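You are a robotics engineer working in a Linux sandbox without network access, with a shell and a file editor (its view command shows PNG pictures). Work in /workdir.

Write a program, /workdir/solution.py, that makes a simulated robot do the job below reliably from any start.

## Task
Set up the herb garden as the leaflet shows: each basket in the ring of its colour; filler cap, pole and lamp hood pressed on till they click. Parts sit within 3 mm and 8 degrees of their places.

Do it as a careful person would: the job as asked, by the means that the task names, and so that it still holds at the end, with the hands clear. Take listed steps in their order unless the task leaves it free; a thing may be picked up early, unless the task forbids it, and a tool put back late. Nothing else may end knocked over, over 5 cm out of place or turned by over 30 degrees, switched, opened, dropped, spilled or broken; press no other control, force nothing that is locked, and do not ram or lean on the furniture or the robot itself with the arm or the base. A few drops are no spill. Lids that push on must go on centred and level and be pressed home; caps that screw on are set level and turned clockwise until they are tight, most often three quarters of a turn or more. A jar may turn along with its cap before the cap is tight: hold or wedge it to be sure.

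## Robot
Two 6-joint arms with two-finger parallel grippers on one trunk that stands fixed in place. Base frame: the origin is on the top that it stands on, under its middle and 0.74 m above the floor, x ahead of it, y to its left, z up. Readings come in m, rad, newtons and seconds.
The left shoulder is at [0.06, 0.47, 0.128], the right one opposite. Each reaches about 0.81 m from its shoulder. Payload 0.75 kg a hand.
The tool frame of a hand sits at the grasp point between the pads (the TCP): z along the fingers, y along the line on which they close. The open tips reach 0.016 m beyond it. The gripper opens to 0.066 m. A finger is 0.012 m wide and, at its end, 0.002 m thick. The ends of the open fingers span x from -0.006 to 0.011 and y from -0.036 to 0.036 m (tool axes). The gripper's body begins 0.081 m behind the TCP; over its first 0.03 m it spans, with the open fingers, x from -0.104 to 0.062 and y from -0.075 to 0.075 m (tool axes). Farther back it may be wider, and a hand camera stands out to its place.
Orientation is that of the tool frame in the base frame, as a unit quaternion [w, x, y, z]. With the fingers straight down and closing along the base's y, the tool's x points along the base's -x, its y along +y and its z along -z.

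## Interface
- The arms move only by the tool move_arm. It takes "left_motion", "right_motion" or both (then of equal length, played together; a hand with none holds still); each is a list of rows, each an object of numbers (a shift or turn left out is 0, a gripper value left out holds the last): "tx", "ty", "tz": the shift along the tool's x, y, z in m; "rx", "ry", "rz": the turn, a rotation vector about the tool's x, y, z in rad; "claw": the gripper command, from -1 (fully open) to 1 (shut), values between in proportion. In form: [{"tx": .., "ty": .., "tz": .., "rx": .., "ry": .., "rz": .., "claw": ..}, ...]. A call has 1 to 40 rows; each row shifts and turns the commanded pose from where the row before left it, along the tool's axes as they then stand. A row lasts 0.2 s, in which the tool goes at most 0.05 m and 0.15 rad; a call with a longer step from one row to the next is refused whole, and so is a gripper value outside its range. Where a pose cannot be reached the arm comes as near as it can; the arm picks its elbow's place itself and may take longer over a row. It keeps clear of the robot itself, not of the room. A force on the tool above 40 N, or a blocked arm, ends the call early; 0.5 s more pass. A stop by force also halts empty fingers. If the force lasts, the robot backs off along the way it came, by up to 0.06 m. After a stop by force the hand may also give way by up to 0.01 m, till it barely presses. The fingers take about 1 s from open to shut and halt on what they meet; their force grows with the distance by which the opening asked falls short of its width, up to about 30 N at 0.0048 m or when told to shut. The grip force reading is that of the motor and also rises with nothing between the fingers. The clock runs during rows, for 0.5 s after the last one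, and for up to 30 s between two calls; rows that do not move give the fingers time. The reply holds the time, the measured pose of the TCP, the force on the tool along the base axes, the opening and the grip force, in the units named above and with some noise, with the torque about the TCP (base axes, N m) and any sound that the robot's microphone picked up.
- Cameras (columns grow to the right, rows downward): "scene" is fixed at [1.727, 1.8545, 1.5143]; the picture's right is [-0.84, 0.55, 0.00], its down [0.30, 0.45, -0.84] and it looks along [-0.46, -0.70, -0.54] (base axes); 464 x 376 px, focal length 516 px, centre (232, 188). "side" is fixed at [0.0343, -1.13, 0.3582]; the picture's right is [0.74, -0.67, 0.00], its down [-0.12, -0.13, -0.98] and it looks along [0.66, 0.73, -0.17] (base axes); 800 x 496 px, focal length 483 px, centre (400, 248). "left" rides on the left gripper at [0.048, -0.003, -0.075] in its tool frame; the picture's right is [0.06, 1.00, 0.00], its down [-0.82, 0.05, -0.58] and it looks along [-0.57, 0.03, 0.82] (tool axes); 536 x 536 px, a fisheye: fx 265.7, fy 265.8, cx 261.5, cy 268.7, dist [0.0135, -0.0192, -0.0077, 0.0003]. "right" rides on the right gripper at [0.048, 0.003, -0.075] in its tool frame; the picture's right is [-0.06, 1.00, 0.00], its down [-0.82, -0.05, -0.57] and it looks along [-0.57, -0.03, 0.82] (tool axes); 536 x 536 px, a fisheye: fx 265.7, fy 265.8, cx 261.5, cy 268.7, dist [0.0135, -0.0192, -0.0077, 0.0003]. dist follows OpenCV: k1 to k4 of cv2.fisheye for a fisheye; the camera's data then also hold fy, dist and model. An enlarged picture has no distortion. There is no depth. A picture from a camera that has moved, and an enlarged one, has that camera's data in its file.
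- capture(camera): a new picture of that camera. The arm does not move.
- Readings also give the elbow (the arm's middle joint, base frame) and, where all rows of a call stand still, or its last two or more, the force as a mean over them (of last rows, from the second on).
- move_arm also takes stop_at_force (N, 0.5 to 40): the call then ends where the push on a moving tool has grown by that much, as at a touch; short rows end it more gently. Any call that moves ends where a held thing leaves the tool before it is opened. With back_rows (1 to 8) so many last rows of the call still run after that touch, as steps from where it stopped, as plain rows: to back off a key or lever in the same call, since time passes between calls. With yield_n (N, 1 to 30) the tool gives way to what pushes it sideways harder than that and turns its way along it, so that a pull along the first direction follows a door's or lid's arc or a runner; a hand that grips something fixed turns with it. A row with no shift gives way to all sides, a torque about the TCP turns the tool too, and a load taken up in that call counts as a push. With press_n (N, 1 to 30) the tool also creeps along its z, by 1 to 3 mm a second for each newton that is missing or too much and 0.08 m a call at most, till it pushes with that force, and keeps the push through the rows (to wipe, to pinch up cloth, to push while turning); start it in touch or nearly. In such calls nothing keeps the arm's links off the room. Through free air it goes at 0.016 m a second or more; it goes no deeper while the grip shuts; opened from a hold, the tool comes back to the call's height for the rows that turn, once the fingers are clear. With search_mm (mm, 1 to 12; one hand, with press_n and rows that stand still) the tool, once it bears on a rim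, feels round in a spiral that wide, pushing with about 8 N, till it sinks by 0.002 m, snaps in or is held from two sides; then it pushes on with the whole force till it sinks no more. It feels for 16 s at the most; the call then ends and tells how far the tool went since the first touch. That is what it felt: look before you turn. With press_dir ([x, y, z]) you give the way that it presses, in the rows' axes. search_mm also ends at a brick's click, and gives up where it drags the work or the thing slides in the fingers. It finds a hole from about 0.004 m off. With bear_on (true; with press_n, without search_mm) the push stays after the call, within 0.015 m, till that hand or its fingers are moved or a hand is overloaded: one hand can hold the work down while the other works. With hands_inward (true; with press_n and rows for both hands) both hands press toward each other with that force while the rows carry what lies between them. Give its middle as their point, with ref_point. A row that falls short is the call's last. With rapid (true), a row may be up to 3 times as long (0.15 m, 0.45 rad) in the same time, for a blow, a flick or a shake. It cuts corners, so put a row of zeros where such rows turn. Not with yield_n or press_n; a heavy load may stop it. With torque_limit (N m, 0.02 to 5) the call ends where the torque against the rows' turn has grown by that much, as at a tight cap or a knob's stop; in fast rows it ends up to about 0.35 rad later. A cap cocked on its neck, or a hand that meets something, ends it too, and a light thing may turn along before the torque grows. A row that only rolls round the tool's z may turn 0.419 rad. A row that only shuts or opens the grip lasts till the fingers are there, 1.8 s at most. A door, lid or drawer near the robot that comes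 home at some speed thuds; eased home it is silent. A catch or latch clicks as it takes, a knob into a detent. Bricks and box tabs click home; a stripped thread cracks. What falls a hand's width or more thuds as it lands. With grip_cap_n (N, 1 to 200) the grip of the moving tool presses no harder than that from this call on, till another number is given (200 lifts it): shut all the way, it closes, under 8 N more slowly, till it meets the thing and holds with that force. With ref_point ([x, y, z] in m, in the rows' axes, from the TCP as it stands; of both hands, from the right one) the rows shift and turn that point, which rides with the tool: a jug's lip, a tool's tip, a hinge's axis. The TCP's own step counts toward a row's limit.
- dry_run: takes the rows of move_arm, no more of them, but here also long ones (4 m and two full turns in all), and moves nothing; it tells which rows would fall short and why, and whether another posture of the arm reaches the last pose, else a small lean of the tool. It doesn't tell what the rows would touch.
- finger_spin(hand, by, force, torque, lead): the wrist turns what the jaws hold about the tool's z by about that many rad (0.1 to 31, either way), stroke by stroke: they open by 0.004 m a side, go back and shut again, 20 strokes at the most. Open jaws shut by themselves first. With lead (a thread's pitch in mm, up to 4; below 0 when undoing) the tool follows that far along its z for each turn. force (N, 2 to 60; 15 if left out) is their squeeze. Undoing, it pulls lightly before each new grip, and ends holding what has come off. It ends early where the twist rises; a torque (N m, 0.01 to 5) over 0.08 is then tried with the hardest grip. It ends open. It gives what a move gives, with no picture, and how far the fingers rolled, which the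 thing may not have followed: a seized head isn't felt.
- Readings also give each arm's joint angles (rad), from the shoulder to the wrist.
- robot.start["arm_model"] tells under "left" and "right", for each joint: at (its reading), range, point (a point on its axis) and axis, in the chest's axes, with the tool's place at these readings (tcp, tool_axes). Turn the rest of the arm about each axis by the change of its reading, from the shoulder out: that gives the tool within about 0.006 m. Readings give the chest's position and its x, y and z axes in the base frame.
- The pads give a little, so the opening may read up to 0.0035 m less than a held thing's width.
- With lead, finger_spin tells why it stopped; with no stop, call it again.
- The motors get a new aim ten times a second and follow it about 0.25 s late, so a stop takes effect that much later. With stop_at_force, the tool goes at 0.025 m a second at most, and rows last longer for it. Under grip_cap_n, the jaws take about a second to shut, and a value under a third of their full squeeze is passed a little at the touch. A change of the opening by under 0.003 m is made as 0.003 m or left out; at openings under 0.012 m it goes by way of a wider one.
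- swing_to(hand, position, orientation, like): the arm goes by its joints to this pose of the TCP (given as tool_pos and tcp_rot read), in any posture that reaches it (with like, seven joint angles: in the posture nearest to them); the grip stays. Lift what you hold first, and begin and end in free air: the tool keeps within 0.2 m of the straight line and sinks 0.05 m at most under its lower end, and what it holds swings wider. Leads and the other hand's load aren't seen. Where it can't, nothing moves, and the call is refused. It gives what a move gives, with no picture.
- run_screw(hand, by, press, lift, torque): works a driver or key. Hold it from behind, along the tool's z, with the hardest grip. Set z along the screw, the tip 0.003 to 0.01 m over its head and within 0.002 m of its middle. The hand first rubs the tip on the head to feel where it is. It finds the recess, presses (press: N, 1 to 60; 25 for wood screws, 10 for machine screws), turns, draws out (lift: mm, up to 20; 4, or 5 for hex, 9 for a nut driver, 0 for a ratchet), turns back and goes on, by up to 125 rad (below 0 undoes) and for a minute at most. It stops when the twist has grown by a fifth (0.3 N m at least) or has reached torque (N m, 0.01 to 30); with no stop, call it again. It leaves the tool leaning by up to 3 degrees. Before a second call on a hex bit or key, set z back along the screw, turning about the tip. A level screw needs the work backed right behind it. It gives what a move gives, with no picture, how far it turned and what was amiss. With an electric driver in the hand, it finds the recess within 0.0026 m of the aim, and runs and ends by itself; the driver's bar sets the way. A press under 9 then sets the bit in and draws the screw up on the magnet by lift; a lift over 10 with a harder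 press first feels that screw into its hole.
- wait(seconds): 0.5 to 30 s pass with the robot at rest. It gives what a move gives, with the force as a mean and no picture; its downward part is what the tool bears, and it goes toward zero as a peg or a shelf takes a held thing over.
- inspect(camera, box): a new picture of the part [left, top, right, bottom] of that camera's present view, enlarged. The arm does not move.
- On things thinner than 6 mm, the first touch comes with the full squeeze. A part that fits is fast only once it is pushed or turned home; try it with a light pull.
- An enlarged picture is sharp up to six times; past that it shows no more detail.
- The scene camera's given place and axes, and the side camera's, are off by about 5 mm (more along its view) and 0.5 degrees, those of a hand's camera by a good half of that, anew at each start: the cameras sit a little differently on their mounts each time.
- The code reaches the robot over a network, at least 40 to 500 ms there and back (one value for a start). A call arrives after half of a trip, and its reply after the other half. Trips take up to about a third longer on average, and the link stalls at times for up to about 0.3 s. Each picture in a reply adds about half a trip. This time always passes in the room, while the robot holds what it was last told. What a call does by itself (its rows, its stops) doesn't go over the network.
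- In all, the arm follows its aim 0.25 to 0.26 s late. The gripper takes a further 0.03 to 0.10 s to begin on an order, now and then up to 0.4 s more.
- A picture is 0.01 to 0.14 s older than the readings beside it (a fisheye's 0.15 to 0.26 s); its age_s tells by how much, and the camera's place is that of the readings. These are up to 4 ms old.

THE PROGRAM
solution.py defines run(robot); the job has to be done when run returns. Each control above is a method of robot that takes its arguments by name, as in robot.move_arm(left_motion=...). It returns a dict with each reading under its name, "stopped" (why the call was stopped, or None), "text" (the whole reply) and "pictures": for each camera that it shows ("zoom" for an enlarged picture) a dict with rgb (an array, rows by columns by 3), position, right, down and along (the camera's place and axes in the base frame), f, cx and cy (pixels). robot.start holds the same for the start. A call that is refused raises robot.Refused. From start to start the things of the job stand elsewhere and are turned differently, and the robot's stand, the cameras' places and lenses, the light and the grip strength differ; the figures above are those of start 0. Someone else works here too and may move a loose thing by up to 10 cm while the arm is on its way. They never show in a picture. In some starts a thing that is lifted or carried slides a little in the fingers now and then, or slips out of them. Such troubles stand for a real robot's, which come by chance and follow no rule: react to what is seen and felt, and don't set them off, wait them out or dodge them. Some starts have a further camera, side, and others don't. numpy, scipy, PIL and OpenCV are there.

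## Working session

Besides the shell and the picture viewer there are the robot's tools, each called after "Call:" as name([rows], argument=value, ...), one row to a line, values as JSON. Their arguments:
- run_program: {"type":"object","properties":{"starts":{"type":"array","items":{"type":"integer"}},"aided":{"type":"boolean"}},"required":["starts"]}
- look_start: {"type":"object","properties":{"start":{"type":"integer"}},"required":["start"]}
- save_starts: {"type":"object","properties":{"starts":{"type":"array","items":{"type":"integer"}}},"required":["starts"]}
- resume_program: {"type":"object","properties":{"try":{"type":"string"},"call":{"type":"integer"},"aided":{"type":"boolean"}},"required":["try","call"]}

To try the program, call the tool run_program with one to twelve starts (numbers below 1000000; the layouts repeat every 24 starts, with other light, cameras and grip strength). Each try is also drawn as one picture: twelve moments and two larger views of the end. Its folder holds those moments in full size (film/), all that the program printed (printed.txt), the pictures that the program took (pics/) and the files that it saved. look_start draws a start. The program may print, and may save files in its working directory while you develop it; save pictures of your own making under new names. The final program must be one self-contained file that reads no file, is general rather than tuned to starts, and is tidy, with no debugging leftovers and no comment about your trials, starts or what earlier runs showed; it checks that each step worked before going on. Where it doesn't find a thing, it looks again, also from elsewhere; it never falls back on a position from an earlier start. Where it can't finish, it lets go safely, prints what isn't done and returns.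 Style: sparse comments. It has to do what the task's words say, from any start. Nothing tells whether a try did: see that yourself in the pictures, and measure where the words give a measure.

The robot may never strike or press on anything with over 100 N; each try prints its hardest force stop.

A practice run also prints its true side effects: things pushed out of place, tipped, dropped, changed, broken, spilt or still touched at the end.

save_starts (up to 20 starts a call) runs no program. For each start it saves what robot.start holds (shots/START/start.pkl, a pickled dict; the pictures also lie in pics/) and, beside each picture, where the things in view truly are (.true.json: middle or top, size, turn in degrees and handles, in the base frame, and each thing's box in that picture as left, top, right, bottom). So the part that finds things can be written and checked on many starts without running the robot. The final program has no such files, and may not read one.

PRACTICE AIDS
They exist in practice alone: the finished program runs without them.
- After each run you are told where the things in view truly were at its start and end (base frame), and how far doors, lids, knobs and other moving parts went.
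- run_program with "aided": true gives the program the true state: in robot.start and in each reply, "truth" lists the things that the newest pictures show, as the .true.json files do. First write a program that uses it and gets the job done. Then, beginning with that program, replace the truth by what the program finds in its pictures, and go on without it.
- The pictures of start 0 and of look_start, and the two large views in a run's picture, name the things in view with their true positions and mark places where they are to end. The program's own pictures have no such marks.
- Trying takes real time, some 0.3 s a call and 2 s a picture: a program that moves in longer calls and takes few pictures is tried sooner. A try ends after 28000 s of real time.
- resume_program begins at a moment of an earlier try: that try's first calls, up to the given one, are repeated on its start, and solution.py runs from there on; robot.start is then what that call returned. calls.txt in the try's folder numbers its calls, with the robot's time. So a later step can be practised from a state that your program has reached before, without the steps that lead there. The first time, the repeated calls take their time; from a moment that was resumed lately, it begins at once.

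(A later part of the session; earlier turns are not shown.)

```bash
cd /workdir && cat src/p3_models.py src/p4_arm.py
```

```text
# ---------------------------------------------------------------- the parts

TRAY = 0.004
HUES = {"green": (-0.6, 1, -0.4), "yellow": (0.5, 0.5, -1), "red": (1, -0.5, -0.5),
        "purple": (0.45, -1, 0.55), "blue": (-1, 0, 1)}
PAINTS = {"green": (25, 70, 30), "yellow": (130, 100, 14), "red": (135, 35, 27),
          "purple": (85, 48, 108), "blue": (17, 52, 96)}
RINGS = {"green": (-0.09, -0.0283, 0), "yellow": (0, -0.0283, 0), "red": (0.09, -0.0283, 0),
         "purple": (-0.045, 0.0298, 0), "blue": (0.045, 0.0298, 0)}
FILLER = np.array([0.11, 0.034, 0])
SOCKET = np.array([0, 0.077, 0.075])
PINCH = np.array([0.003, 0, 0.008])
TIP = np.array([0.003, 0, 0.016])
TILTS = [*range(0, 55, 5), 65, 80, 90, 105, 125, 135, -15, -30, -40, -50, -65, -90, -125, -135]


def pinches(point, width, headings, tilts):
    """Tool poses that pinch a point of a part, each with the width between the fingers."""
    return [(shift(point) @ pointing(*np.radians([heading, tilt])) @ shift(-PINCH), width)
            for tilt in tilts for heading in headings]


class Shape:
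    """A kind of part.

    contours: convex solids whose outline shows, each with its tint and number of samples
    details: further edges; brinks: edges that show only where they hide a drop
    shade: the height under which edges are of no use
    turns: the symmetry, 0 if round; rest: its height when it stands loose
    falls: the axis and the angle by which it may lie toppled
    """

    def __init__(self, contours, grips, squeeze, paint=None, details=(), brinks=(), bulk=None, shade=-1.0,
                 turns=0, rest=TRAY, falls=(), milky=False):
        self.contours, self.details, self.brinks, self.shade = contours, list(details), brinks, shade
        self.grips, self.widths = (np.array(a) for a in zip(*grips))
        self.squeeze, self.paint, self.turns, self.milky = squeeze, paint, turns, milky
        self.spins = turn(2, np.linspace(0, 2 * PI, turns or 24, endpoint=False))
        self.solids = bulk or [solid for solid, _, _ in contours]
        self.hulls = [hull(solid) for solid in self.solids]
        corners = np.concatenate(self.solids)
        self.size, self.height = norm(corners[:, :2], axis=1).max(), corners[:, 2].max()
        self.core = (self.solids[0].min(0) + self.solids[0].max(0)) / 2
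        self.cloud = np.concatenate([cloud(solid) for solid in self.solids])
        self.stances = [shift(0, 0, rest)]
        for axis, angle in falls:
            T = turn(axis, np.radians(angle)) @ shift(0, 0, -self.height / 2)
            self.stances.append(raised(T, TRAY / 2 - apply(T, corners)[:, 2].min()))

    def edges(self, eye):
        near = [e[((eye - e[:, 0]) * e[:, 2]).sum(1) < 0] for e in self.brinks]
        e = np.concatenate(outline(self.contours, eye) + self.details + near)
        return e[e[:, 0, 2] > self.shade]

    def rough(self, eye):
        if not self.contours:
            e = self.edges(eye)
            return e[::len(e) // 56]
        e = np.concatenate(outline(self.contours, eye, 80 / sum(n for _, _, n in self.contours)))
        if self.milky:
            e[:, 3] = BRIGHT
        return e[e[:, 0, 2] > self.shade]

    def twisted(self, M):
        return abs(wrap(self.turns * yaw_of(M))) / max(self.turns, 1)

    def apart(self, A, B):
        """How far the part moves from pose A to pose B, apart from its symmetry."""
        M = inv(A) @ B
        return max(norm(M[:3, 3]), norm(apply(M, self.height * EZ) - self.height * EZ), self.twisted(M) * self.size)

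    def doubt(self, pose, across, up=0.0015, lean=0.01):
        """The covariance of a part that rests about at this pose."""
        size = self.size if upright(pose) else max(self.size, self.height / 2)
        yaw = min(0.25, across / size) if self.turns or not upright(pose) else 1e-4
        return carried(spread(across, across, up, lean, lean, yaw), shift(-apply(pose, self.height / 2 * EZ)) @ pose)

    def coloured(self, rgb):
        if self.paint is None:
            return np.ones(rgb.shape[:-1], bool)
        seen, paint = (rgb + 1).sum(-1), np.array(self.paint)
        off = norm((rgb + 1) / seen[..., None] - paint / paint.sum(), axis=-1)
        return (off < 0.05 + 0.2 * np.ptp(paint) / paint.sum()) & (0.35 * paint.sum() < seen) & (seen < 2.4 * paint.sum())


def cloud(solid):
    """Points that fill a solid well enough to check its way."""
    low, high = solid.min(0), solid.max(0)
    points = grid(*[np.linspace(a, b, int((b - a) / 0.025) + 2) for a, b in zip(low, high)])
    points = np.concatenate([points[(points @ FACETS.T < hull(solid) + 0.002).all(1)], solid[(solid @ FACETS.T).argmax(0)]])
    return np.unique(points.round(3), axis=0)


def tank_shape():
    socket = block(0.0165, 0.0645, 0.0895, 0, 0.075)
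    walls = [block(0.135, y - 0.002, y + 0.002, 0, 0.075) for y in (-0.0605, 0.0605)]
    ends = [block(0.002, -0.0625, 0.0625, 0, 0.075) + x * EX for x in (-0.133, 0.133)]
    grips = pinches((0, 0.079, 0.066), 0.033, (90, 270), (0, 15))
    for x, y in grid([-0.1, -0.05, 0.05, 0.1], [-0.061, 0.061]).tolist() + [(0, -0.061)]:
        grips += pinches((x, y, 0.062), 0.003, (0, 180), (0, 15))
    for x in (-0.1335, 0.1335):
        grips += pinches((x, 0, 0.062), 0.003, (90, 270), (0, 15))
    return Shape([(block(0.135, -0.0625, 0.0625, 0, 0.075, 0.007), WHITE, 175), (socket, WHITE, 45)], grips, 40,
                 details=[frame(SOCKET, 0.0125, 0.0085, -BRIGHT, 4)],
                 brinks=[frame(0.075 * EZ, 0.1318, 0.0593, BRIGHT, 20, -1)],
                 bulk=walls + ends + [socket, block(0.0265, -0.0205, 0.0205, 0, 0.012)], shade=0.025, turns=1, rest=0)


def deck_shape():
    details = [circle(FILLER, 0.0097, ANY, 12)]
    for colour, at in RINGS.items():
        details += [circle(at, 0.0291, HUES[colour], 36), circle(at, 0.0153, HUES[colour], 18, -1)]
    return Shape([], pinches((0, 0.02, 0.0115), 0.006, (90, 270), range(-20, 53, 4)), 40, details=details,
                 bulk=[block(0.135, -0.0625, 0.0625, -0.004, 0), block(0.003, 0.012, 0.048, 0, 0.016)],
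                 turns=1, rest=TRAY + 0.012)


def hood_shape():
    slits = [line((s * 0.035, y + t * 0.001, 0.014), (s * 0.085, y + t * 0.001, 0.014), t * EY, -BRIGHT, 3, 0.15)
             for s in (-1, 1) for y in -0.07 + 0.008 * np.arange(-2, 3) for t in (-1, 1)]
    contours = [(block(0.1095, -0.1065, -0.0335, 0, 0.014, 0.004, 0.003), WHITE, 126),
                (block(0.0145, -0.0115, 0.0115, 0, 0.03), WHITE, 28), (block(0.006, -0.095, -0.0115, 0.002, 0.028), WHITE, 46)]
    return Shape(contours, pinches((0, -0.055, 0.0245), 0.012, [270], range(-20, 45, 5)), 40,
                 details=slits, shade=0.005, turns=1)


def pole_shape():
    tenon = np.concatenate([block(0.008, -0.005, 0.005, 0.137, 0.159), block(0.006, -0.003, 0.003, 0.159, 0.162)])
    grips = pinches((0, 0, 0.127), 0.022, [90], TILTS) + pinches((0, 0, 0.127), 0.014, [0], TILTS)
    creases = [line((x, y, 0.03), (x, y, 0.137), (-x, -y, 0), ANY, 24) for x, y in grid([-0.011, 0.011], [-0.007, 0.007])]
    return Shape([(block(0.011, -0.007, 0.007, 0, 0.137), ANY, 70), (tenon, -BRIGHT, 70)], grips, 40,
                 brinks=[frame(0.137 * EZ, 0.011, 0.007, ANY, 10, -1), *creases], shade=0.026, turns=2, falls=[(0, 90), (1, 90)])


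def pump_shape():
    contours = [(block(0.022, -0.016, 0.016, 0, 0.03, 0.0025, 0.0025), -BRIGHT, 82),
                (lathe((0.004, 0.03), (0.004, 0.042), n=12), -BRIGHT, 18)]
    grips = pinches((0, 0, 0.0245), 0.032, [0], TILTS) + pinches((0, 0, 0.0245), 0.044, [90], TILTS)
    return Shape(contours, grips, 25, (45, 44, 43), turns=2, falls=[(0, 90), (1, 90)])


def socket_shape():
    details = [frame(ZERO, 0.0125, 0.0085, -BRIGHT, 8), frame(ZERO, 0.0165, 0.0125, BRIGHT, 8)]
    return Shape([], pinches(ZERO, 0.033, [90], [0]), 0, details=details,
                 bulk=[block(0.0165, -0.0125, 0.0125, -0.075, 0)], turns=2)


def round_shape(profiles, tint, height, width, squeeze, paint, falls, **more):
    sizes = [norm(np.ptp(lathe(*profile), axis=0)) for profile in profiles]
    contours = [(lathe(*profile), tint, 100 * size / sum(sizes)) for profile, size in zip(profiles, sizes)]
    return Shape(contours, pinches((0, 0, height), width, [0], TILTS), squeeze, paint,
                 falls=[(1, angle) for angle in falls], **more)


TANK, DECK, HOOD = tank_shape(), deck_shape(), hood_shape()
POLE, PUMP, MOUTH = pole_shape(), pump_shape(), socket_shape()
BASKETS = {colour: round_shape([[(0.02, 0.034), (0.02, 0.044)], [(0.0104, 0), (0.015, 0.034)]], HUES[colour],
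                               0.043, 0.039, 12, PAINTS[colour], (74, 180), shade=0.014,
                               details=[circle((0, 0, 0.044), 0.014, HUES[colour], 48, -1)]) for colour in HUES}
CONE = round_shape([[(0.007, 0), (0.0105, 0.034), (0.0105, 0.05)]], -BRIGHT, 0.044, 0.021, 6, (56, 42, 33), (86, 180),
                   shade=0.014)
DOME = round_shape([[(0.0232, 0), (0.0232, 0.0245), (0.0147, 0.034)]], ANY, 0.017, 0.046, 9, (142, 146, 138), (180, 90),
                   milky=True)
CAP = round_shape([[(0.014, 0.008), (0.014, 0.02), (0.012, 0.022)], [(0.009, 0), (0.009, 0.008)]], WHITE, 0.018, 0.028, 20,
                  (190, 185, 176), (180, 90, 58), shade=0.007)


def finger_edges(gap):
    e = []
    for s in (-1, 1):
        y = s * gap / 2
        e += [line((-0.0015, y, 0.0154), (-0.0124, y, -0.05), (-1, -s, 0), -BRIGHT, 24, 0.03),
              line((-0.0015, y, 0.0154), (0.0083, y, 0.0154), (0, -s, 1), -BRIGHT, 10, 0.15),
              line((0.0083, y + s * 0.0018, 0.0154), (0.0174, y + s * 0.0105, -0.02), (1, s, 0), -BRIGHT, 20, 0.05)]
    return np.concatenate(e)


def finger_solids(gap):
    blade = [(-0.0015, 0, 0.0154), (0.0083, 0, 0.0154), (0.0083, 0.002, 0.0154), (-0.0015, 0.002, 0.0154),
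             (-0.014, 0, -0.06), (-0.014, 0.02, -0.06), (0.025, 0, -0.05), (0.025, 0.019, -0.05)]
    knuckle = [(x, y, z) for x, z in ((0.023, -0.04), (0.031, -0.048), (0.031, -0.06), (-0.005, -0.075))
               for y in (0, 0.024)]
    return [(np.array(p) + [0, gap / 2, 0]) * [1, s, 1] for s in (-1, 1) for p in (blade, knuckle)]


def finger_balls(gap):
    """Balls (x, y, z, radius) that cover the fingers."""
    up, across, out, side = grid(np.linspace(0, 1, 9) ** 1.3, np.linspace(0, 1, 4), [0, 1], [-1, 1]).T
    x = (1 - across) * (-0.004 - 0.012 * up) + across * (0.009 + 0.021 * up)
    return np.c_[x, side * (gap / 2 + out * (0.003 + 0.02 * up)), 0.016 - 0.074 * up, 0.002 * up]


BODY = np.concatenate([
    grid([-0.01, 0.01], np.linspace(-0.063, 0.063, 8), [-0.088], [0.018]),
    grid([-0.015, 0.015], np.linspace(-0.045, 0.045, 5), [-0.068], [0.016]),
    grid([0.035, 0.053], [-0.008, 0.008], [-0.084, -0.105], [0.016]),
    grid([-0.04, -0.067, -0.094], [-0.016, 0.016], [-0.11, -0.13], [0.022]),
    grid([0], [0], [-0.125, -0.16, -0.2], [0.045])])


# ---------------------------------------------------------------- moving an arm

OPEN, HOVER, REACH = 0.066, 0.045, 0.592
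FRICTION = np.array([4.7, 11.5, 10.0, 4.0, 3.3, 6.0]) / 1000


def sag(q):
    upper, fore, hand = levers(q)
    outer = fore + 0.4 * hand
    return np.array([0, 0.047 * upper + 0.035 * outer, 0.031 * outer, 0, 0.035 * hand, 0])


def within_limits(q, margin=0.08):
    return ((q > LOWEST + margin) & (q < HIGHEST - margin)).all(-1)


def within_reach(side, T):
    w = wrist_of(side, T)
    span = np.sqrt(max(REACH ** 2 - w[2] ** 2, 0.01))
    return shift(*(w[:2] * min(0, span / norm(w[:2]) - 1)), 0) @ T


def opening(width):
    return min(OPEN, max(width + 0.015, 0.024))


def eased(n):
    return (1 - np.cos(PI * np.arange(1, n + 1) / n)) / 2


def row_of(step):
    return dict(zip(("tx", "ty", "tz", "rx", "ry", "rz"), map(float, step)))


class Setback(Exception):
    """Something did not work out, and is worth another try."""


class Stuck(Exception):
    """The job cannot be finished."""


class Arm:
    """Moves the true tool pose. The command leads each soft joint by its sag and its friction."""

    def __init__(self, robot, side, survey):
        self.robot, self.side, self.survey = robot, side, survey
        self.aim = None
        self.bias, self.way, self.friction = np.zeros(6), np.zeros(6), FRICTION
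        self.clicks = 0
        self.load = self.hold = self.home = None
        self.width = 0.0
        self.hear(robot.start)

    def hear(self, reply):
        q = np.array(reply[self.side + "_joint angles"])[[0, 1, 3, 4, 5, 6]]
        P = forward(self.side, q + np.vstack([np.zeros(6), 1e-6 * np.eye(6)]))[:, :3, 3]
        J = (P[1:] - P[0]).T / 1e-6
        self.q = q + J.T @ np.linalg.solve(J @ J.T + 0.04 * np.eye(3), reply[self.side + "_tool_pos"] - P[0])
        self.gap = reply[self.side + "_finger_gap"]
        self.clicks += any(sound in reply["text"].lower() for sound in ("click", "snap"))
        self.stopped, self.short = reply.get("stopped"), "out of reach" in reply["text"]

    @property
    def pose(self):
        return self.survey.tool(self.side, self.q)

    @property
    def holding(self):
        return self.gap > 0.4 * self.width

    def joints(self, T):
        return np.clip(self.survey.joints(self.side, T), LOWEST, HIGHEST)

    def send(self, rows, **options):
        self.hear(self.robot.move_arm(**{self.side + "_motion": rows}, **options))
        if self.stopped or self.short:
            self.aim = None

    def check(self):
        if self.load and not self.holding:
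            raise Setback(f"the {self.load.name} has slipped out")

    def sync(self):
        """Gives an absolute command, so that the rows start from a known pose."""
        q = self.q - sag(self.q) - self.bias
        T = forward(self.side, q)
        x, y, z, w = Rotation.from_matrix(T[:3, :3]).as_quat().tolist()
        try:
            self.hear(self.robot.swing_to(hand=self.side, position=T[:3, 3].tolist(), orientation=[w, x, y, z],
                                          like=np.insert(q, 2, 0).tolist()))
        except self.robot.Refused:
            if self.aim is not None:
                return
        self.aim, self.way = T, np.zeros(6)

    def follow(self, path, gap=None, free=True, **options):
        """Leads the joints through a list of readings, a row for each."""
        if self.aim is None:
            self.sync()
        start, q, aim, command = self.q, self.q, self.aim, backward(self.side, self.aim)
        rows = []
        for goal in path:
            moves = np.abs(goal - q) > 0.0007
            self.way = np.where(moves, np.sign(goal - q), self.way)
            q = np.where(moves, goal, q)
            command = np.where(moves, q - sag(q) - self.bias + self.friction * self.way, command)
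            end = forward(self.side, command)
            step = untwist(inv(aim) @ end)
            for left in range(int(max(norm(step[:3]) / 0.049, norm(step[3:]) / 0.148)) + 1, 0, -1):
                step = untwist(inv(aim) @ end) / left
                rows.append(row_of(step))
                aim = aim @ twist(step)
        if gap is not None:
            rows[0]["claw"] = float(1 - 2 * gap / OPEN)
        self.aim = aim
        for i in range(0, len(rows), 40):
            self.check()
            self.send(rows[i:i + 40], **options)
            if self.stopped:
                raise Setback(f"the {self.side} arm was stopped: {self.stopped}")
        if free and np.abs(self.q - q).max() > 0.04:
            dbg("ASTRAY", self.q - q)  #D
            self.aim = None
        elif free:
            miss = (np.abs(q - start) > 0.002) * np.clip(self.q - q, -0.01, 0.01)
            self.bias += 0.15 * miss
            self.friction = np.clip(self.friction - 0.15 * miss * self.way, 0.2 * FRICTION, 2 * FRICTION)

    def glide(self, T, speed=0.12, **options):
        """A straight line."""
        start = self.pose
        d = untwist(inv(start) @ T)
        n = int(max(norm(d[:3]) / speed, norm(d[3:]) / 0.4) / 0.2) + 2
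        self.follow(self.joints(start @ twist(eased(n)[:, None] * d)), **options)

    def sweep(self, goal, **options):
        """Joint by joint to these readings, through free air."""
        path = forward(self.side, np.linspace(self.q, goal, 9))
        d = untwist(inv(path[:-1]) @ path[1:])
        n = int(max(norm(d[:, :3], axis=1).sum() / 0.03, norm(d[:, 3:], axis=1).sum() / 0.095)) + 2
        self.follow(self.q + eased(n)[:, None] * (goal - self.q), **options)

    def trim(self, T, point, tolerance=0.0005):
        """Brings a point of the tool over its place at T. The last bit is left to the wrist, which sticks least."""
        def miss(poses):
            return np.c_[(T - poses)[:, :2] @ np.r_[point, 1], 0.03 * wrap(yaw_of(T @ inv(poses)))]

        for attempt in range(9):
            q = self.q + np.vstack([np.zeros(6), 1e-4 * np.eye(6)[3:]])
            m, high = miss(self.survey.tool(self.side, q)), (self.pose - T)[2, 3]
            dbg("   trim", m[0] * 1e3, high * 1e3)  #D
            if attempt < 3 and (norm(m[0, :2]) > max(0.004, tolerance) or high < -0.004):
                self.glide(raised(T, max(0.0, high - 0.002)))
            elif norm(m[0]) < tolerance + 0.0003 * max(0, attempt - 2):
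                return
            else:
                step = np.linalg.solve((m[0] - m[1:]).T / 1e-4, m[0])
                self.follow([self.q + np.r_[0, 0, 0, np.clip(step, -0.04, 0.04)]] * 2)
        raise Setback(f"the {self.side} hand does not get to its place")

    def sink(self, depth):
        self.glide(raised(self.pose, -depth), 0.04, free=False)

    def rise(self, height=HOVER):
        self.glide(within_reach(self.side, raised(self.pose, height)), 0.08)

    def grip(self, gap, **options):
        self.send([{"claw": float(1 - 2 * gap / OPEN)}], **options)

    def push(self, force):
        """Presses straight down with this force, and eases off again."""
        self.send([{"tz": 0.0}] * 15, press_n=force, press_dir=(-self.pose[2, :3]).tolist())
        dbg("  pushed", force, self.pose[:3, 3], self.robot.last[self.side + "_contact_force"])  #D
        self.aim = None

    def rest(self, seconds=0.5):
        self.hear(self.robot.wait(seconds=seconds))

    def look(self):
        self.rest()
        self.check()
        shot = Shot(self.robot.capture(camera=self.side)["pictures"][self.side])
        shot.side, shot.q, shot.gap = self.side, self.q, self.gap
        return shot.behind([apply(inv(self.survey.mount(self.side)), solid) for solid in finger_solids(self.gap)])


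def mount_of(start, side):
    w, x, y, z = start[side + "_tcp_rot"]
    tool = shift(start[side + "_tool_pos"])
    tool[:3, :3] = Rotation.from_quat([x, y, z, w]).as_matrix()
    return inv(tool) @ Shot(start["pictures"][side]).read
```

```bash
cd /workdir && cat src/p5_scene.py
```

```text
# ---------------------------------------------------------------- what stands where

LEAFLET = [hull(block(0.02, -0.12, 0.3, 0, 0.28 - 0.06 * k) + (0.12 + 0.0375 * k) * EX) for k in range(5)]
PARKED = {"right": (0.36, -0.48, 0.24, 0, 5), "left": (0.36, 0.46, 0.26, 0, 5)}


def posture(x, y, z, heading, tilt):
    return shift(x, y, z) @ pointing(*np.radians([heading, tilt]))


class Thing:
    """A part; it rides with its base, which is an arm, another thing or None."""

    def __init__(self, name, shape, local, base=None):
        self.name, self.shape, self.local, self.base = name, shape, local, base
        self.mark, self.lost = None, False

    @property
    def pose(self):
        return self.local if self.base is None else self.base.pose @ self.local

    @property
    def steady(self):
        """The pose, levelled if the part stands upright; a toppled round part has its y axis level."""
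        T = self.pose
        if lean_of(T) < min(0.1, 0.004 / max(self.shape.size, self.shape.height / 2)):
            middle = shift(0, 0, self.shape.height / 2)
            return levelled(T @ middle) @ inv(middle)
        return T if self.shape.turns else T @ turn(2, np.arctan2(T[2, 1], T[2, 0]))

    @property
    def centre(self):
        return apply(self.pose, self.shape.core)

    def put(self, pose, base):
        self.base, self.local = base, pose if base is None else inv(base.pose) @ pose

    def move(self, pose):
        """Takes along whatever the thing is built on."""
        if isinstance(self.base, Thing):
            self.base.move(pose @ inv(self.local))
        else:
            self.put(pose, self.base)


class Scene:
    """Keeps track of the things by sight, and takes the arms past them."""

    def __init__(self, robot):
        self.survey = Survey({side: mount_of(robot.start, side) for side in SIDE})
        self.arms = {side: Arm(robot, side, self.survey) for side in SIDE}
        self.things = []

    def fit(self, shot, shape, pose, cov, itself=None):
        camera = self.survey.camera(shot)
        guess = inv(camera) @ pose
        shot.blockers = []
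        for thing in self.things:
            M = inv(thing.pose) @ camera
            way = apply(M, np.linspace(0, 1, 12)[:, None] * guess[:3, 3])
            near = norm(way[:, :2], axis=1).min() < shape.size + thing.shape.size + shape.height
            if near and thing is not itself and not thing.lost:
                shot.blockers += [(M, extent) for extent in thing.shape.hulls]
        fit = settle(shot, shape, guess, cov)
        fit.pose = camera @ fit.T
        fit.good = fit.support > 0.6 and fit.share > 0.12
        fit.painted = shape.coloured(fit.colours).mean() > 0.25
        if itself: dbg("  fit", itself.name, fit.support, fit.share, (untwist(inv(pose) @ fit.pose) * 1e3).round(1)); keep(shot, fit, itself)  #D
        return fit

    def vacant(self, point):
        return not any((FACETS @ apply(inv(thing.pose), point) < extent + 0.002).all()
                       for thing in self.things if not thing.lost for extent in thing.shape.hulls)

    def agree(self, shots, shape, pose, cov):
        """Fits a part to one shot after the other; gives how well they agree on it, and its pose."""
        supports = []
        for shot in shots:
            fit = self.fit(shot, shape, pose, cov)
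            painted = fit.share > 0.4 and fit.painted
            if not supports and not (fit.good and painted):
                return 0.0, pose
            if fit.share > 0.4:
                supports.append(fit.support * (1 if painted else 0.7))
            if fit.good:
                pose, cov = fit.pose, 0.1 * cov + 4 * fit.cov
        if not supports or not self.vacant(apply(pose, shape.core)):
            return 0.0, pose
        return np.mean(sorted(supports)[-3:]) - 0.1 * (len(supports) < 2), pose

    def discover(self, shots, shape, centre, half, stance, lean=0.01):
        """The places at which the shots agree on such a part, as scores and poses, best first."""
        found = []
        for shot in shots:
            for T in search(shot, self.survey.camera(shot), shape, centre, half, stance):
                if not any(score > 0.7 and shape.apart(T, other) < 0.008 for score, other in found):
                    order = [shot] + [other for other in shots if other is not shot]
                    found.append(self.agree(order, shape, T, shape.doubt(T, 0.003, 0.003, lean)))
        best = []
        for score, T in sorted(found, key=lambda f: -f[0]):
            if score > 0.66 and all(norm(apply(T, shape.core) - apply(other, shape.core)) > 1.5 * shape.size for _, other in best):
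                dbg("  found", score, T[:3, 3], np.degrees(yaw_of(T)), lean_of(T))  #D
                best.append((score, T))
        return best

    def landmark(self, shot, name, shape, centre, half):
        """Finds a large part with a camera that may not be calibrated yet."""
        poses = search(shot, self.survey.camera(shot), shape, centre, half, shape.stances[0])[:4]
        fits = [self.fit(shot, shape, T, spread(0.008, 0.008, 0.015, 0.06, 0.06, 0.08)) for T in poses]
        fit = max(fits, key=lambda f: f.support * min(f.share, 0.7), default=None)
        dbg("  landmark", name, [(round(float(f.support), 2), round(f.share, 2)) for f in fits])  #D
        if fit and fit.support > 0.68 and fit.share > 0.55:
            thing = Thing(name, shape, levelled(fit.pose, shape.stances[0][2, 3]))
            thing.mark = self.survey.add_mark(thing.pose)
            self.survey.add(shot, thing.mark, fit)
            return thing

    def learn(self, shot, thing):
        """Calibrates by a thing that has kept its place since it got its mark."""
        T, cov = self.survey.expect(shot, thing.mark)
        fit = self.fit(shot, thing.shape, self.survey.camera(shot) @ T, cov, thing)
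        off = untwist(inv(T) @ fit.T)
        dbg("  learn", off @ inv(cov + fit.cov) @ off)  #D
        if fit.support > 0.65 and fit.share > 0.3 and off @ inv(cov + fit.cov) @ off < 80:
            self.survey.add(shot, thing.mark, fit)
        thing.move(self.survey.mark(thing.mark))

    def learn_fingers(self, shot):
        shot = shot.bare()
        T, cov = self.survey.expect(shot, None)
        poses = T @ shift(grid(*[np.linspace(-0.006, 0.006, 13)] * 3))
        e = finger_edges(shot.gap)
        fit = Fit(shot, lambda eye: e, T, cov, (6, 4, 3, 2), poses[scan(shot, lambda eye: e, poses, 0.001).argmax()])
        dbg("  fingers", fit.support)  #D
        if fit.support > 0.7:
            self.survey.add(shot, None, fit)

    def room(self, arm, poses, gap, touch=(), laden=False):
        """For each tool pose the least distance from the arm to anything; the fingers may touch what is listed."""
        q = arm.joints(poses)
        fingers = finger_balls(gap)
        balls = np.concatenate([fingers, BODY])
        if laden:
            balls = np.concatenate([balls, np.pad(apply(arm.load.local, arm.load.shape.cloud), ((0, 0), (0, 1)))])
        wrist, elbow = apply(poses, [-HAND * EZ]), elbow_of(arm.side, q)[:, None]
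        along = np.linspace(0, 1, 7)[:, None]
        P = np.concatenate([apply(poses, balls[:, :3]), wrist + along * (elbow - wrist),
                            elbow + along * (SHOULDER[arm.side] - elbow)], 1)
        radius = np.broadcast_to(np.r_[balls[:, 3], np.full(14, 0.045)], P.shape[:2])
        room = P[..., 2] - radius - TRAY
        room[:, :len(fingers)] += 0.012 * bool(touch)
        others = [(thing.pose, thing.shape.hulls, thing in touch) for thing in self.things
                  if thing is not arm.load and not thing.lost]
        for pose, hulls, spared in others + [(np.eye(4), LEAFLET, False)]:
            bounds = np.max(hulls, 0)
            low, high = -bounds[[8, 12, -1]], bounds[[0, 4, -2]]
            near = P[..., 2] - radius < pose[2, 3] + norm(np.maximum(high, -low) * pose[2, :3], 1) + 0.03
            near[:, :len(fingers)] &= not spared
            L = apply(inv(pose), P[near])
            close = np.maximum(low - L, L - high).max(1) < radius[near] + 0.03
            near[near] = close
            if close.any():
                along_facets = L[close] @ FACETS.T
                distance = np.min([(along_facets - extent).max(1) for extent in hulls], 0)
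                room[near] = np.minimum(room[near], distance - radius[near])
        return np.minimum(room.min(1), 0.03)

    def comfort(self, arm, poses, gap, touch, rise):
        """Rates tool poses that are to be reached from above; well under zero they are of no use."""
        q, reach = arm.joints(poses), norm(wrist_of(arm.side, raised(poses, 0.5 * rise)), axis=1)
        tilt = PI - lean_of(poses)
        score = np.full(len(poses), -1.0)
        fine = (reach < REACH) & (tilt < 0.98) & within_limits(q)
        fine &= within_limits(arm.joints(raised(poses, rise)), 0.01)
        if fine.any():
            room = np.min([self.room(arm, raised(poses[fine], f * rise), gap, touch) for f in (0, 0.3, 1)], 0)
            awkward = 12 * np.maximum(reach - 0.565, 0) + 0.2 * tilt + 0.05 * np.abs(q[:, 5]) + 4 * np.abs(poses[:, 2, 1])
            score[fine] = np.minimum(room, 0.012) * np.exp(-np.sign(room) * awkward[fine])
        return score

    def vantages(self, arm, point, distance, swings=(0,), tilts=(15,)):
        """Free tool poses from which the hand's camera sees the point; swings turn them off the arm's own heading."""
        aim = self.survey.mount(arm.side)[:3, 3] + distance * unit(np.array([-0.22, 0, 1]))
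        heading = np.arctan2(*(point - SHOULDER[arm.side])[1::-1])
        found = []
        for swing in swings:
            wished = [raised(shift(point) @ pointing(heading + swing, np.radians(tilt)) @ shift(-aim), rise)
                      for rise in (0, 0.03, 0.06, 0.1) for tilt in tilts]
            poses = np.array([within_reach(arm.side, T) for T in wished])
            fine = within_limits(arm.joints(poses)) & (self.room(arm, poses, OPEN) > 0.02)
            cost = norm((poses - wished)[:, :3, 3], axis=1) + 0.04 * np.arange(len(poses)) / len(tilts)
            if fine.any():
                found.append(poses[np.argmin(np.where(fine, cost, 9))])
        return found

    def travel(self, arm, goal, gap=None):
        """Takes the tool to a pose, over whatever is in the way."""
        arm.sync()
        start, width = arm.pose, max(arm.gap, gap or 0)
        best = None
        for rises in sorted(itertools.product((0, 0.04, 0.09, 0.15), repeat=2), key=sum):
            stops = [raised(T, rise) for T, rise in zip((start, goal), rises) if rise] + [goal]
            stops = np.array([arm.q] + [arm.joints(within_reach(arm.side, T)) for T in stops])
            q = np.concatenate([np.linspace(a, b, int(np.abs(b - a).max() / 0.05) + 3) for a, b in zip(stops, stops[1:])])
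            poses = self.survey.tool(arm.side, q)
            room = self.room(arm, poses, width, laden=arm.load is not None)
            gone = np.r_[0, np.cumsum(norm(np.diff(poses[:, :3, 3], axis=0), axis=1))]
            wanted = np.minimum(0.025, np.minimum(room[0] + 0.4 * gone, room[-1] + 0.4 * (gone[-1] - gone)))
            lack = (wanted - room).max() + 3 * max(0, (np.minimum(wanted, 0.004) - room).max())
            if best is None or lack < best[0] - 0.002:
                best = lack, stops, rises
            if lack < 0.003:
                break
        dbg("  travel", goal[:3, 3], best[0], best[2])  #D
        for k, stop in enumerate(best[1][1:]):
            arm.sweep(stop, gap=gap if k == len(best[1]) - 2 else None)

    def view(self, arm, pose):
        self.travel(arm, pose, OPEN)
        return arm.look()

    def park(self, arm):
        if norm((arm.pose - posture(*PARKED[arm.side]))[:3, 3]) > 0.04:
            self.travel(arm, posture(*PARKED[arm.side]), OPEN)

    def other(self, arm):
        return self.arms["left" if arm.side == "right" else "right"]

    def make_way(self, arm):
        if not self.other(arm).load:
            self.park(self.other(arm))
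```

```bash
cd /workdir && cat src/p6_hands.py
```

```text
# ---------------------------------------------------------------- handling the parts

ROOMY, USABLE = 0.001, -0.002


class Seat:
    """Where a part belongs on its base. It engages at entry above that place and is let go at drop.

    aside: where the part is held first, for a view of the seat; knob: where it is pressed to click
    """

    def __init__(self, shape, base, local, entry, drop, aside=(0, 0, 0.025), knob=None):
        self.shape, self.base, self.local, self.entry, self.drop = shape, base, local, entry, drop
        self.aside, self.knob = aside, knob
        self.part, self.clicked = None, False

    @property
    def pose(self):
        return self.local if self.base is None else levelled(self.base.pose @ self.local)

    @property
    def done(self):
        return self.part is not None and (self.knob is None or self.clicked)

    def holds(self, pose, across=0.003, up=0.0035):
        M, middle = inv(self.pose) @ pose, self.shape.height / 2 * EZ
        off = apply(M, middle) - middle
        dbg("  holds", (off * 1e3).round(1), lean_of(M), self.shape.twisted(M))  #D
        askew = max(lean_of(M), self.shape.twisted(M)) > min(np.radians(8), 1.5 * up / self.shape.size)
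        return norm(off[:2]) < across and abs(off[2]) < up and not askew


class Hands(Scene):
    tank = deck = None

    @property
    def garden(self):
        """The part by which the tank, with all that is on it, is best seen."""
        return self.deck if self.deck.base is self.tank else self.tank

    def track(self, shot, thing, doubt=0.004, share=0.2):
        """Makes sure of a standing thing's place, if that share of it is in view; it may have been moved."""
        pose = thing.steady
        if thing is self.tank:
            thing = self.garden
            pose = levelled(self.tank.pose, 0) @ inv(self.tank.pose) @ thing.pose
        fit = self.fit(shot, thing.shape, pose, thing.shape.doubt(pose, doubt), thing)
        if fit.good and fit.share > 0.6 * share:
            thing.move(fit.pose)
        elif fit.share > share and not (thing.shape.paint and fit.support > 0.45 and fit.painted):
            thing.lost = True
            raise Setback(f"the {thing.name} is not where it was")

    def spot(self, shot, thing, cov):
        """Corrects a thing's pose on its base, if it shows about there."""
        fit = self.fit(shot, thing.shape, thing.pose, cov, thing)
        if fit.good:
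            thing.put(fit.pose, thing.base)
        return fit.good

    def feel(self, shot, arm):
        """Follows how the load lies in the fingers."""
        thing = arm.load
        pinched = shift(-PINCH) @ arm.hold
        fit = self.fit(shot, thing.shape, arm.pose @ arm.hold, carried(spread(0.001, 0.0005, 0.0005, 0.015, 0.04, 0.015), pinched), thing)
        if fit.support < 0.8:
            slid = [self.fit(shot, thing.shape, arm.pose @ arm.hold, carried(spread(s, 0.001, s, 0.03, 40 * s, 0.03), pinched), thing)
                    for s in (0.003, 0.007)]
            wide = max(slid, key=lambda f: f.support * f.good)
            if wide.good and wide.support > fit.support + 0.1:
                fit, arm.hold = wide, inv(arm.pose) @ wide.pose
        if fit.good:
            thing.put(fit.pose, arm)

    def ease(self, arm, shape, pose, touch, rise):
        """Rates each grip of a part at this pose, under each spin that leaves the part looking the same."""
        poses = pose @ shape.spins[:, None] @ shape.grips
        score = np.empty(poses.shape[:2])
        for width in set(shape.widths):
            some = shape.widths == width
            score[:, some] = self.comfort(arm, poses[:, some].reshape(-1, 4, 4), opening(width), touch, rise).reshape(len(poses), -1)
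        return score

    def grasp(self, arm, thing, k, spin=0):
        grip, width = thing.shape.spins[spin] @ thing.shape.grips[k], thing.shape.widths[k]
        self.make_way(arm)
        self.travel(arm, raised(thing.steady @ grip, HOVER), opening(width))
        shot = arm.look()
        self.track(shot, thing)
        for other in self.things:
            if other.base is None and other is not thing and norm(other.centre - thing.centre) < 0.13:
                self.track(shot, other, share=0.7)
        arm.trim(raised(thing.steady @ grip, HOVER), PINCH, 0.004)
        arm.glide(thing.steady @ grip, 0.06)
        self.track(arm.look(), thing, 0.002)
        target = thing.steady @ grip
        dbg("  at grasp", (untwist(inv(target) @ arm.pose) * 1e3).round(1), (arm.pose - target)[2, 3] * 1e3)  #D
        if abs((arm.pose - target)[2, 3]) > 0.002:
            arm.glide(target, 0.03)
        arm.trim(target, PINCH, 0.001)
        arm.grip(0, grip_cap_n=thing.shape.squeeze)
        dbg("  gap", arm.gap, width)  #D
        if not max(width - 0.005, 0.001) < arm.gap < width + 0.004:
            thing.lost = True
            raise Setback(f"the {thing.name} is not between the fingers")
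        arm.home = Seat(thing.shape, None, thing.steady, 0.025, 0.002)
        arm.load, arm.width = thing, arm.gap
        thing.put(thing.steady, arm)
        thing.local[1, 3] -= apply(thing.local, apply(grip, PINCH))[1]
        arm.hold = thing.local

    def release(self, arm, pose, base=None):
        thing, arm.load = arm.load, None
        thing.put(pose, base)
        arm.grip(opening(arm.width))
        arm.rise()

    def sight(self, arm, seat, doubt):
        """Looks at the load and at where it is to go."""
        shot = arm.look()
        if seat.base and arm.load is not self.deck:
            self.track(shot, self.tank, doubt)
            if seat.base.shape in (MOUTH, POLE):
                self.spot(shot, seat.base, seat.base.shape.doubt(seat.base.pose, 0.0015))
        self.feel(shot, arm)
        if seat.base and arm.load is self.deck:
            self.watch(self.other(arm))

    def watch(self, arm):
        """The deck hides the tank from the hand that holds it, so the other hand measures the one against the other."""
        tank, deck, s = self.tank, self.deck, SIDE[arm.side]
        shot = self.view(arm, shift(tank.pose[:3, 3]) @ posture(-0.02, -0.17 * s, 0.22, 85 * s, 30))
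        self.track(shot, tank, 0.005)
        fit = self.fit(shot, DECK, deck.pose, DECK.doubt(deck.pose, 0.004, 0.004, 0.02), deck)
        if fit.good:
            tank.move(levelled(deck.pose) @ inv(levelled(fit.pose)) @ tank.pose)

    def place(self, arm, seat):
        thing, spins = arm.load, arm.load.shape.spins
        for attempt in range(3):
            places = raised(seat.pose, seat.drop) @ spins @ inv(thing.local)
            score = self.comfort(arm, places, opening(arm.width), [seat.base or self.deck], seat.entry + 0.01)
            if score.max() < 2 * USABLE:
                raise Setback(f"the {thing.name} lies badly in the fingers")
            spin = spins[score.argmax()]

            def over(height):
                return raised(seat.pose, height) @ spin @ inv(thing.local)

            self.travel(arm, shift(seat.aside) @ over(seat.entry + 0.008))
            self.sight(arm, seat, 0.005)
            arm.glide(over(seat.entry + 0.011), 0.06)
            self.sight(arm, seat, 0.002)
            arm.trim(over(seat.entry + 0.011), thing.local[:3, 3], 0.0015)
            arm.sink(max(0.002, (thing.pose - seat.pose)[2, 3] - seat.entry - 0.005))
            arm.trim(over(seat.entry + 0.005), thing.local[:3, 3])
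            for _ in range(2):
                high = (thing.pose - seat.pose)[2, 3] - seat.drop
                if high > 0.0015:
                    arm.sink(high)
                dbg("  at place", (untwist(inv(seat.pose @ spin) @ thing.pose) * 1e3).round(1))  #D
            self.feel(arm.look(), arm)
            if seat.holds(thing.pose, 0.0045, max(seat.drop + 0.004, 0.5 * seat.entry)):
                return self.release(arm, seat.pose, seat.base)
            dbg("BLOCKED", thing.name)  #D
            arm.rise(seat.entry + 0.01)
            self.feel(arm.look(), arm)
        raise Setback(f"the {thing.name} does not go in")

    def carry(self, arm, thing, k, spin, seat):
        dbg("carry", arm.side, thing.name, thing.pose[:3, 3], lean_of(thing.pose), "grip", k, "to", seat.pose[:3, 3])  #D
        self.grasp(arm, thing, k, spin)
        arm.rise()
        self.feel(arm.look(), arm)
        self.place(arm, seat)

    def sits(self, shot, seat):
        """Whether the shot shows the part in its seat."""
        thing = seat.part
        if thing is not self.deck:
            self.track(shot, self.tank, 0.002)
        fit = self.fit(shot, thing.shape, seat.pose, thing.shape.doubt(seat.pose, 0.0015, 0.001, 0.03), thing)
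        return fit.good and seat.holds(fit.pose) and (fit.painted or thing.shape.milky)

    def confirm(self, arm, seat, shot):
        """Measures a part against its seat; in doubt, from other sides too."""
        if self.sits(shot, seat):
            return
        dbg("DOUBT", seat.part.name)  #D
        for pose in self.vantages(arm, seat.part.centre, 0.17, (0, 0.9, -0.9), (20, 10, 30)):
            if self.sits(self.view(arm, pose), seat):
                return
        thing, seat.part = seat.part, None
        thing.put(thing.pose, None)
        thing.lost = True
        raise Setback(f"the {thing.name} does not sit right")

    def press(self, arm, seat):
        """Pushes a part home with the shut fingertips, harder and harder till it clicks."""
        thing, shot = seat.part, arm.look()
        self.track(shot, self.tank, 0.002)
        self.spot(shot, thing, thing.shape.doubt(thing.pose, 0.002, 0.2 * seat.entry, 0.03))
        knob = apply(thing.pose, seat.knob)
        thing.put(seat.pose, seat.base)
        if norm((knob - apply(seat.pose, seat.knob))[:2]) > 0.007:
            self.confirm(arm, seat, shot)
            knob = apply(seat.pose, seat.knob)
        headings = yaw_of(seat.pose) + np.linspace(0, 2 * PI, 2 if thing is self.pole else 24, endpoint=False)
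        poses = shift(knob) @ pointing(*grid(headings, np.radians([0, 7, 14, 21])).T) @ shift(-TIP)
        score = self.comfort(arm, poses, 0, [thing], 0.02)
        if score.max() < USABLE:
            raise Setback(f"the {thing.name} is out of reach")
        target = raised(poses[score.argmax()], 0.005 * np.sin(lean_of(poses[score.argmax()])))
        dbg("  press tilt", np.degrees(lean_of(target)), score.max())  #D
        self.travel(arm, raised(target, 0.012), 0)
        arm.grip(0, grip_cap_n=25)
        arm.trim(raised(target, 0.012), TIP, 0.001)
        clicks = arm.clicks
        arm.sink((arm.pose - target)[2, 3])
        for force in (12, 21, 30):
            if arm.clicks == clicks:
                arm.push(force)
        seat.clicked = arm.clicks > clicks
        dbg("PRESSED", thing.name, seat.clicked, (apply(arm.pose, TIP) - apply(seat.pose, seat.knob)) * 1e3)  #D
        arm.rise()
        arm.grip(OPEN)
        if not seat.clicked:
            self.confirm(arm, seat, arm.look())
            raise Setback(f"the {thing.name} did not click")

    def drag(self, goal, pivot):
        """The left hand slides the tank, taking new hold as often as its reach asks; it is turned at the pivot."""
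        arm, tank = self.arms["left"], self.tank
        for _ in range(6):
            way = tank_way(levelled(tank.pose, 0), goal, pivot)
            if len(way) < 3:
                return
            reached = []
            for grip, width in zip(TANK.grips, TANK.widths):
                poses = way @ grip
                fine = (norm(wrist_of("left", poses), axis=1) < REACH - 0.008) & within_limits(arm.joints(poses))
                easy = self.comfort(arm, poses[:1], opening(width), [tank], HOVER)[0]
                by_wall = width < 0.01
                usable = easy > 0.001 and by_wall == (self.garden is tank)
                reached.append((np.argmin(np.r_[fine, False]) * usable, easy - 0.05 * norm(grip[:2, 3])))
            k = max(range(len(reached)), key=reached.__getitem__)
            n = reached[k][0]
            dbg("drag", tank.pose[:2, 3], np.degrees(yaw_of(tank.pose)), "grip", k, TANK.grips[k][:3, 3], np.array(reached[k]), len(way))  #D
            if n < 2 and len(way) < 8:
                return
            if n < 2:
                raise Stuck("the tank is out of reach")
            self.grasp(arm, tank, k)
            at = eased(n + 2) * (n - 1)
            poses = np.array([blend(way[int(f)], way[min(int(f) + 1, n - 1)], f % 1) for f in at]) @ inv(way[0]) @ arm.pose
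            lead = np.clip(0.2 * wrap(yaw_of(way[n - 1]) - yaw_of(way[0])), -0.07, 0.07)
            poses[:, :3, :3] = (turn(2, lead * np.minimum(at / 6, 1)) @ poses)[:, :3, :3]
            arm.follow(arm.joints(poses), free=False)
            self.release(arm, way[n - 1])
            for pose in self.vantages(arm, tank.pose[:3, 3], 0.3):
                self.track(self.view(arm, pose), tank, 0.008)
        raise Setback("the tank does not come to its place")


def tank_way(start, goal, pivot):
    twisted = wrap(yaw_of(goal) - yaw_of(start))
    stops = [np.r_[start[:2, 3], 0], np.r_[goal[:2, 3], twisted]]
    if norm((stops[1] - stops[0]) / [0.018, 0.018, 0.12]) < 1:
        return start[None]
    if abs(twisted) > 0.4:
        stops[1:1] = np.r_[pivot[:2, 3], 0], np.r_[pivot[:2, 3], twisted]
    legs = [np.linspace(a, b, int(norm((b - a) / [0.008, 0.008, 0.06])) + 1, endpoint=False) for a, b in zip(stops, stops[1:])]
    return np.array([flat(x, y, 0, yaw_of(start) + a) for x, y, a in np.concatenate(legs + [stops[-1:]])])
```

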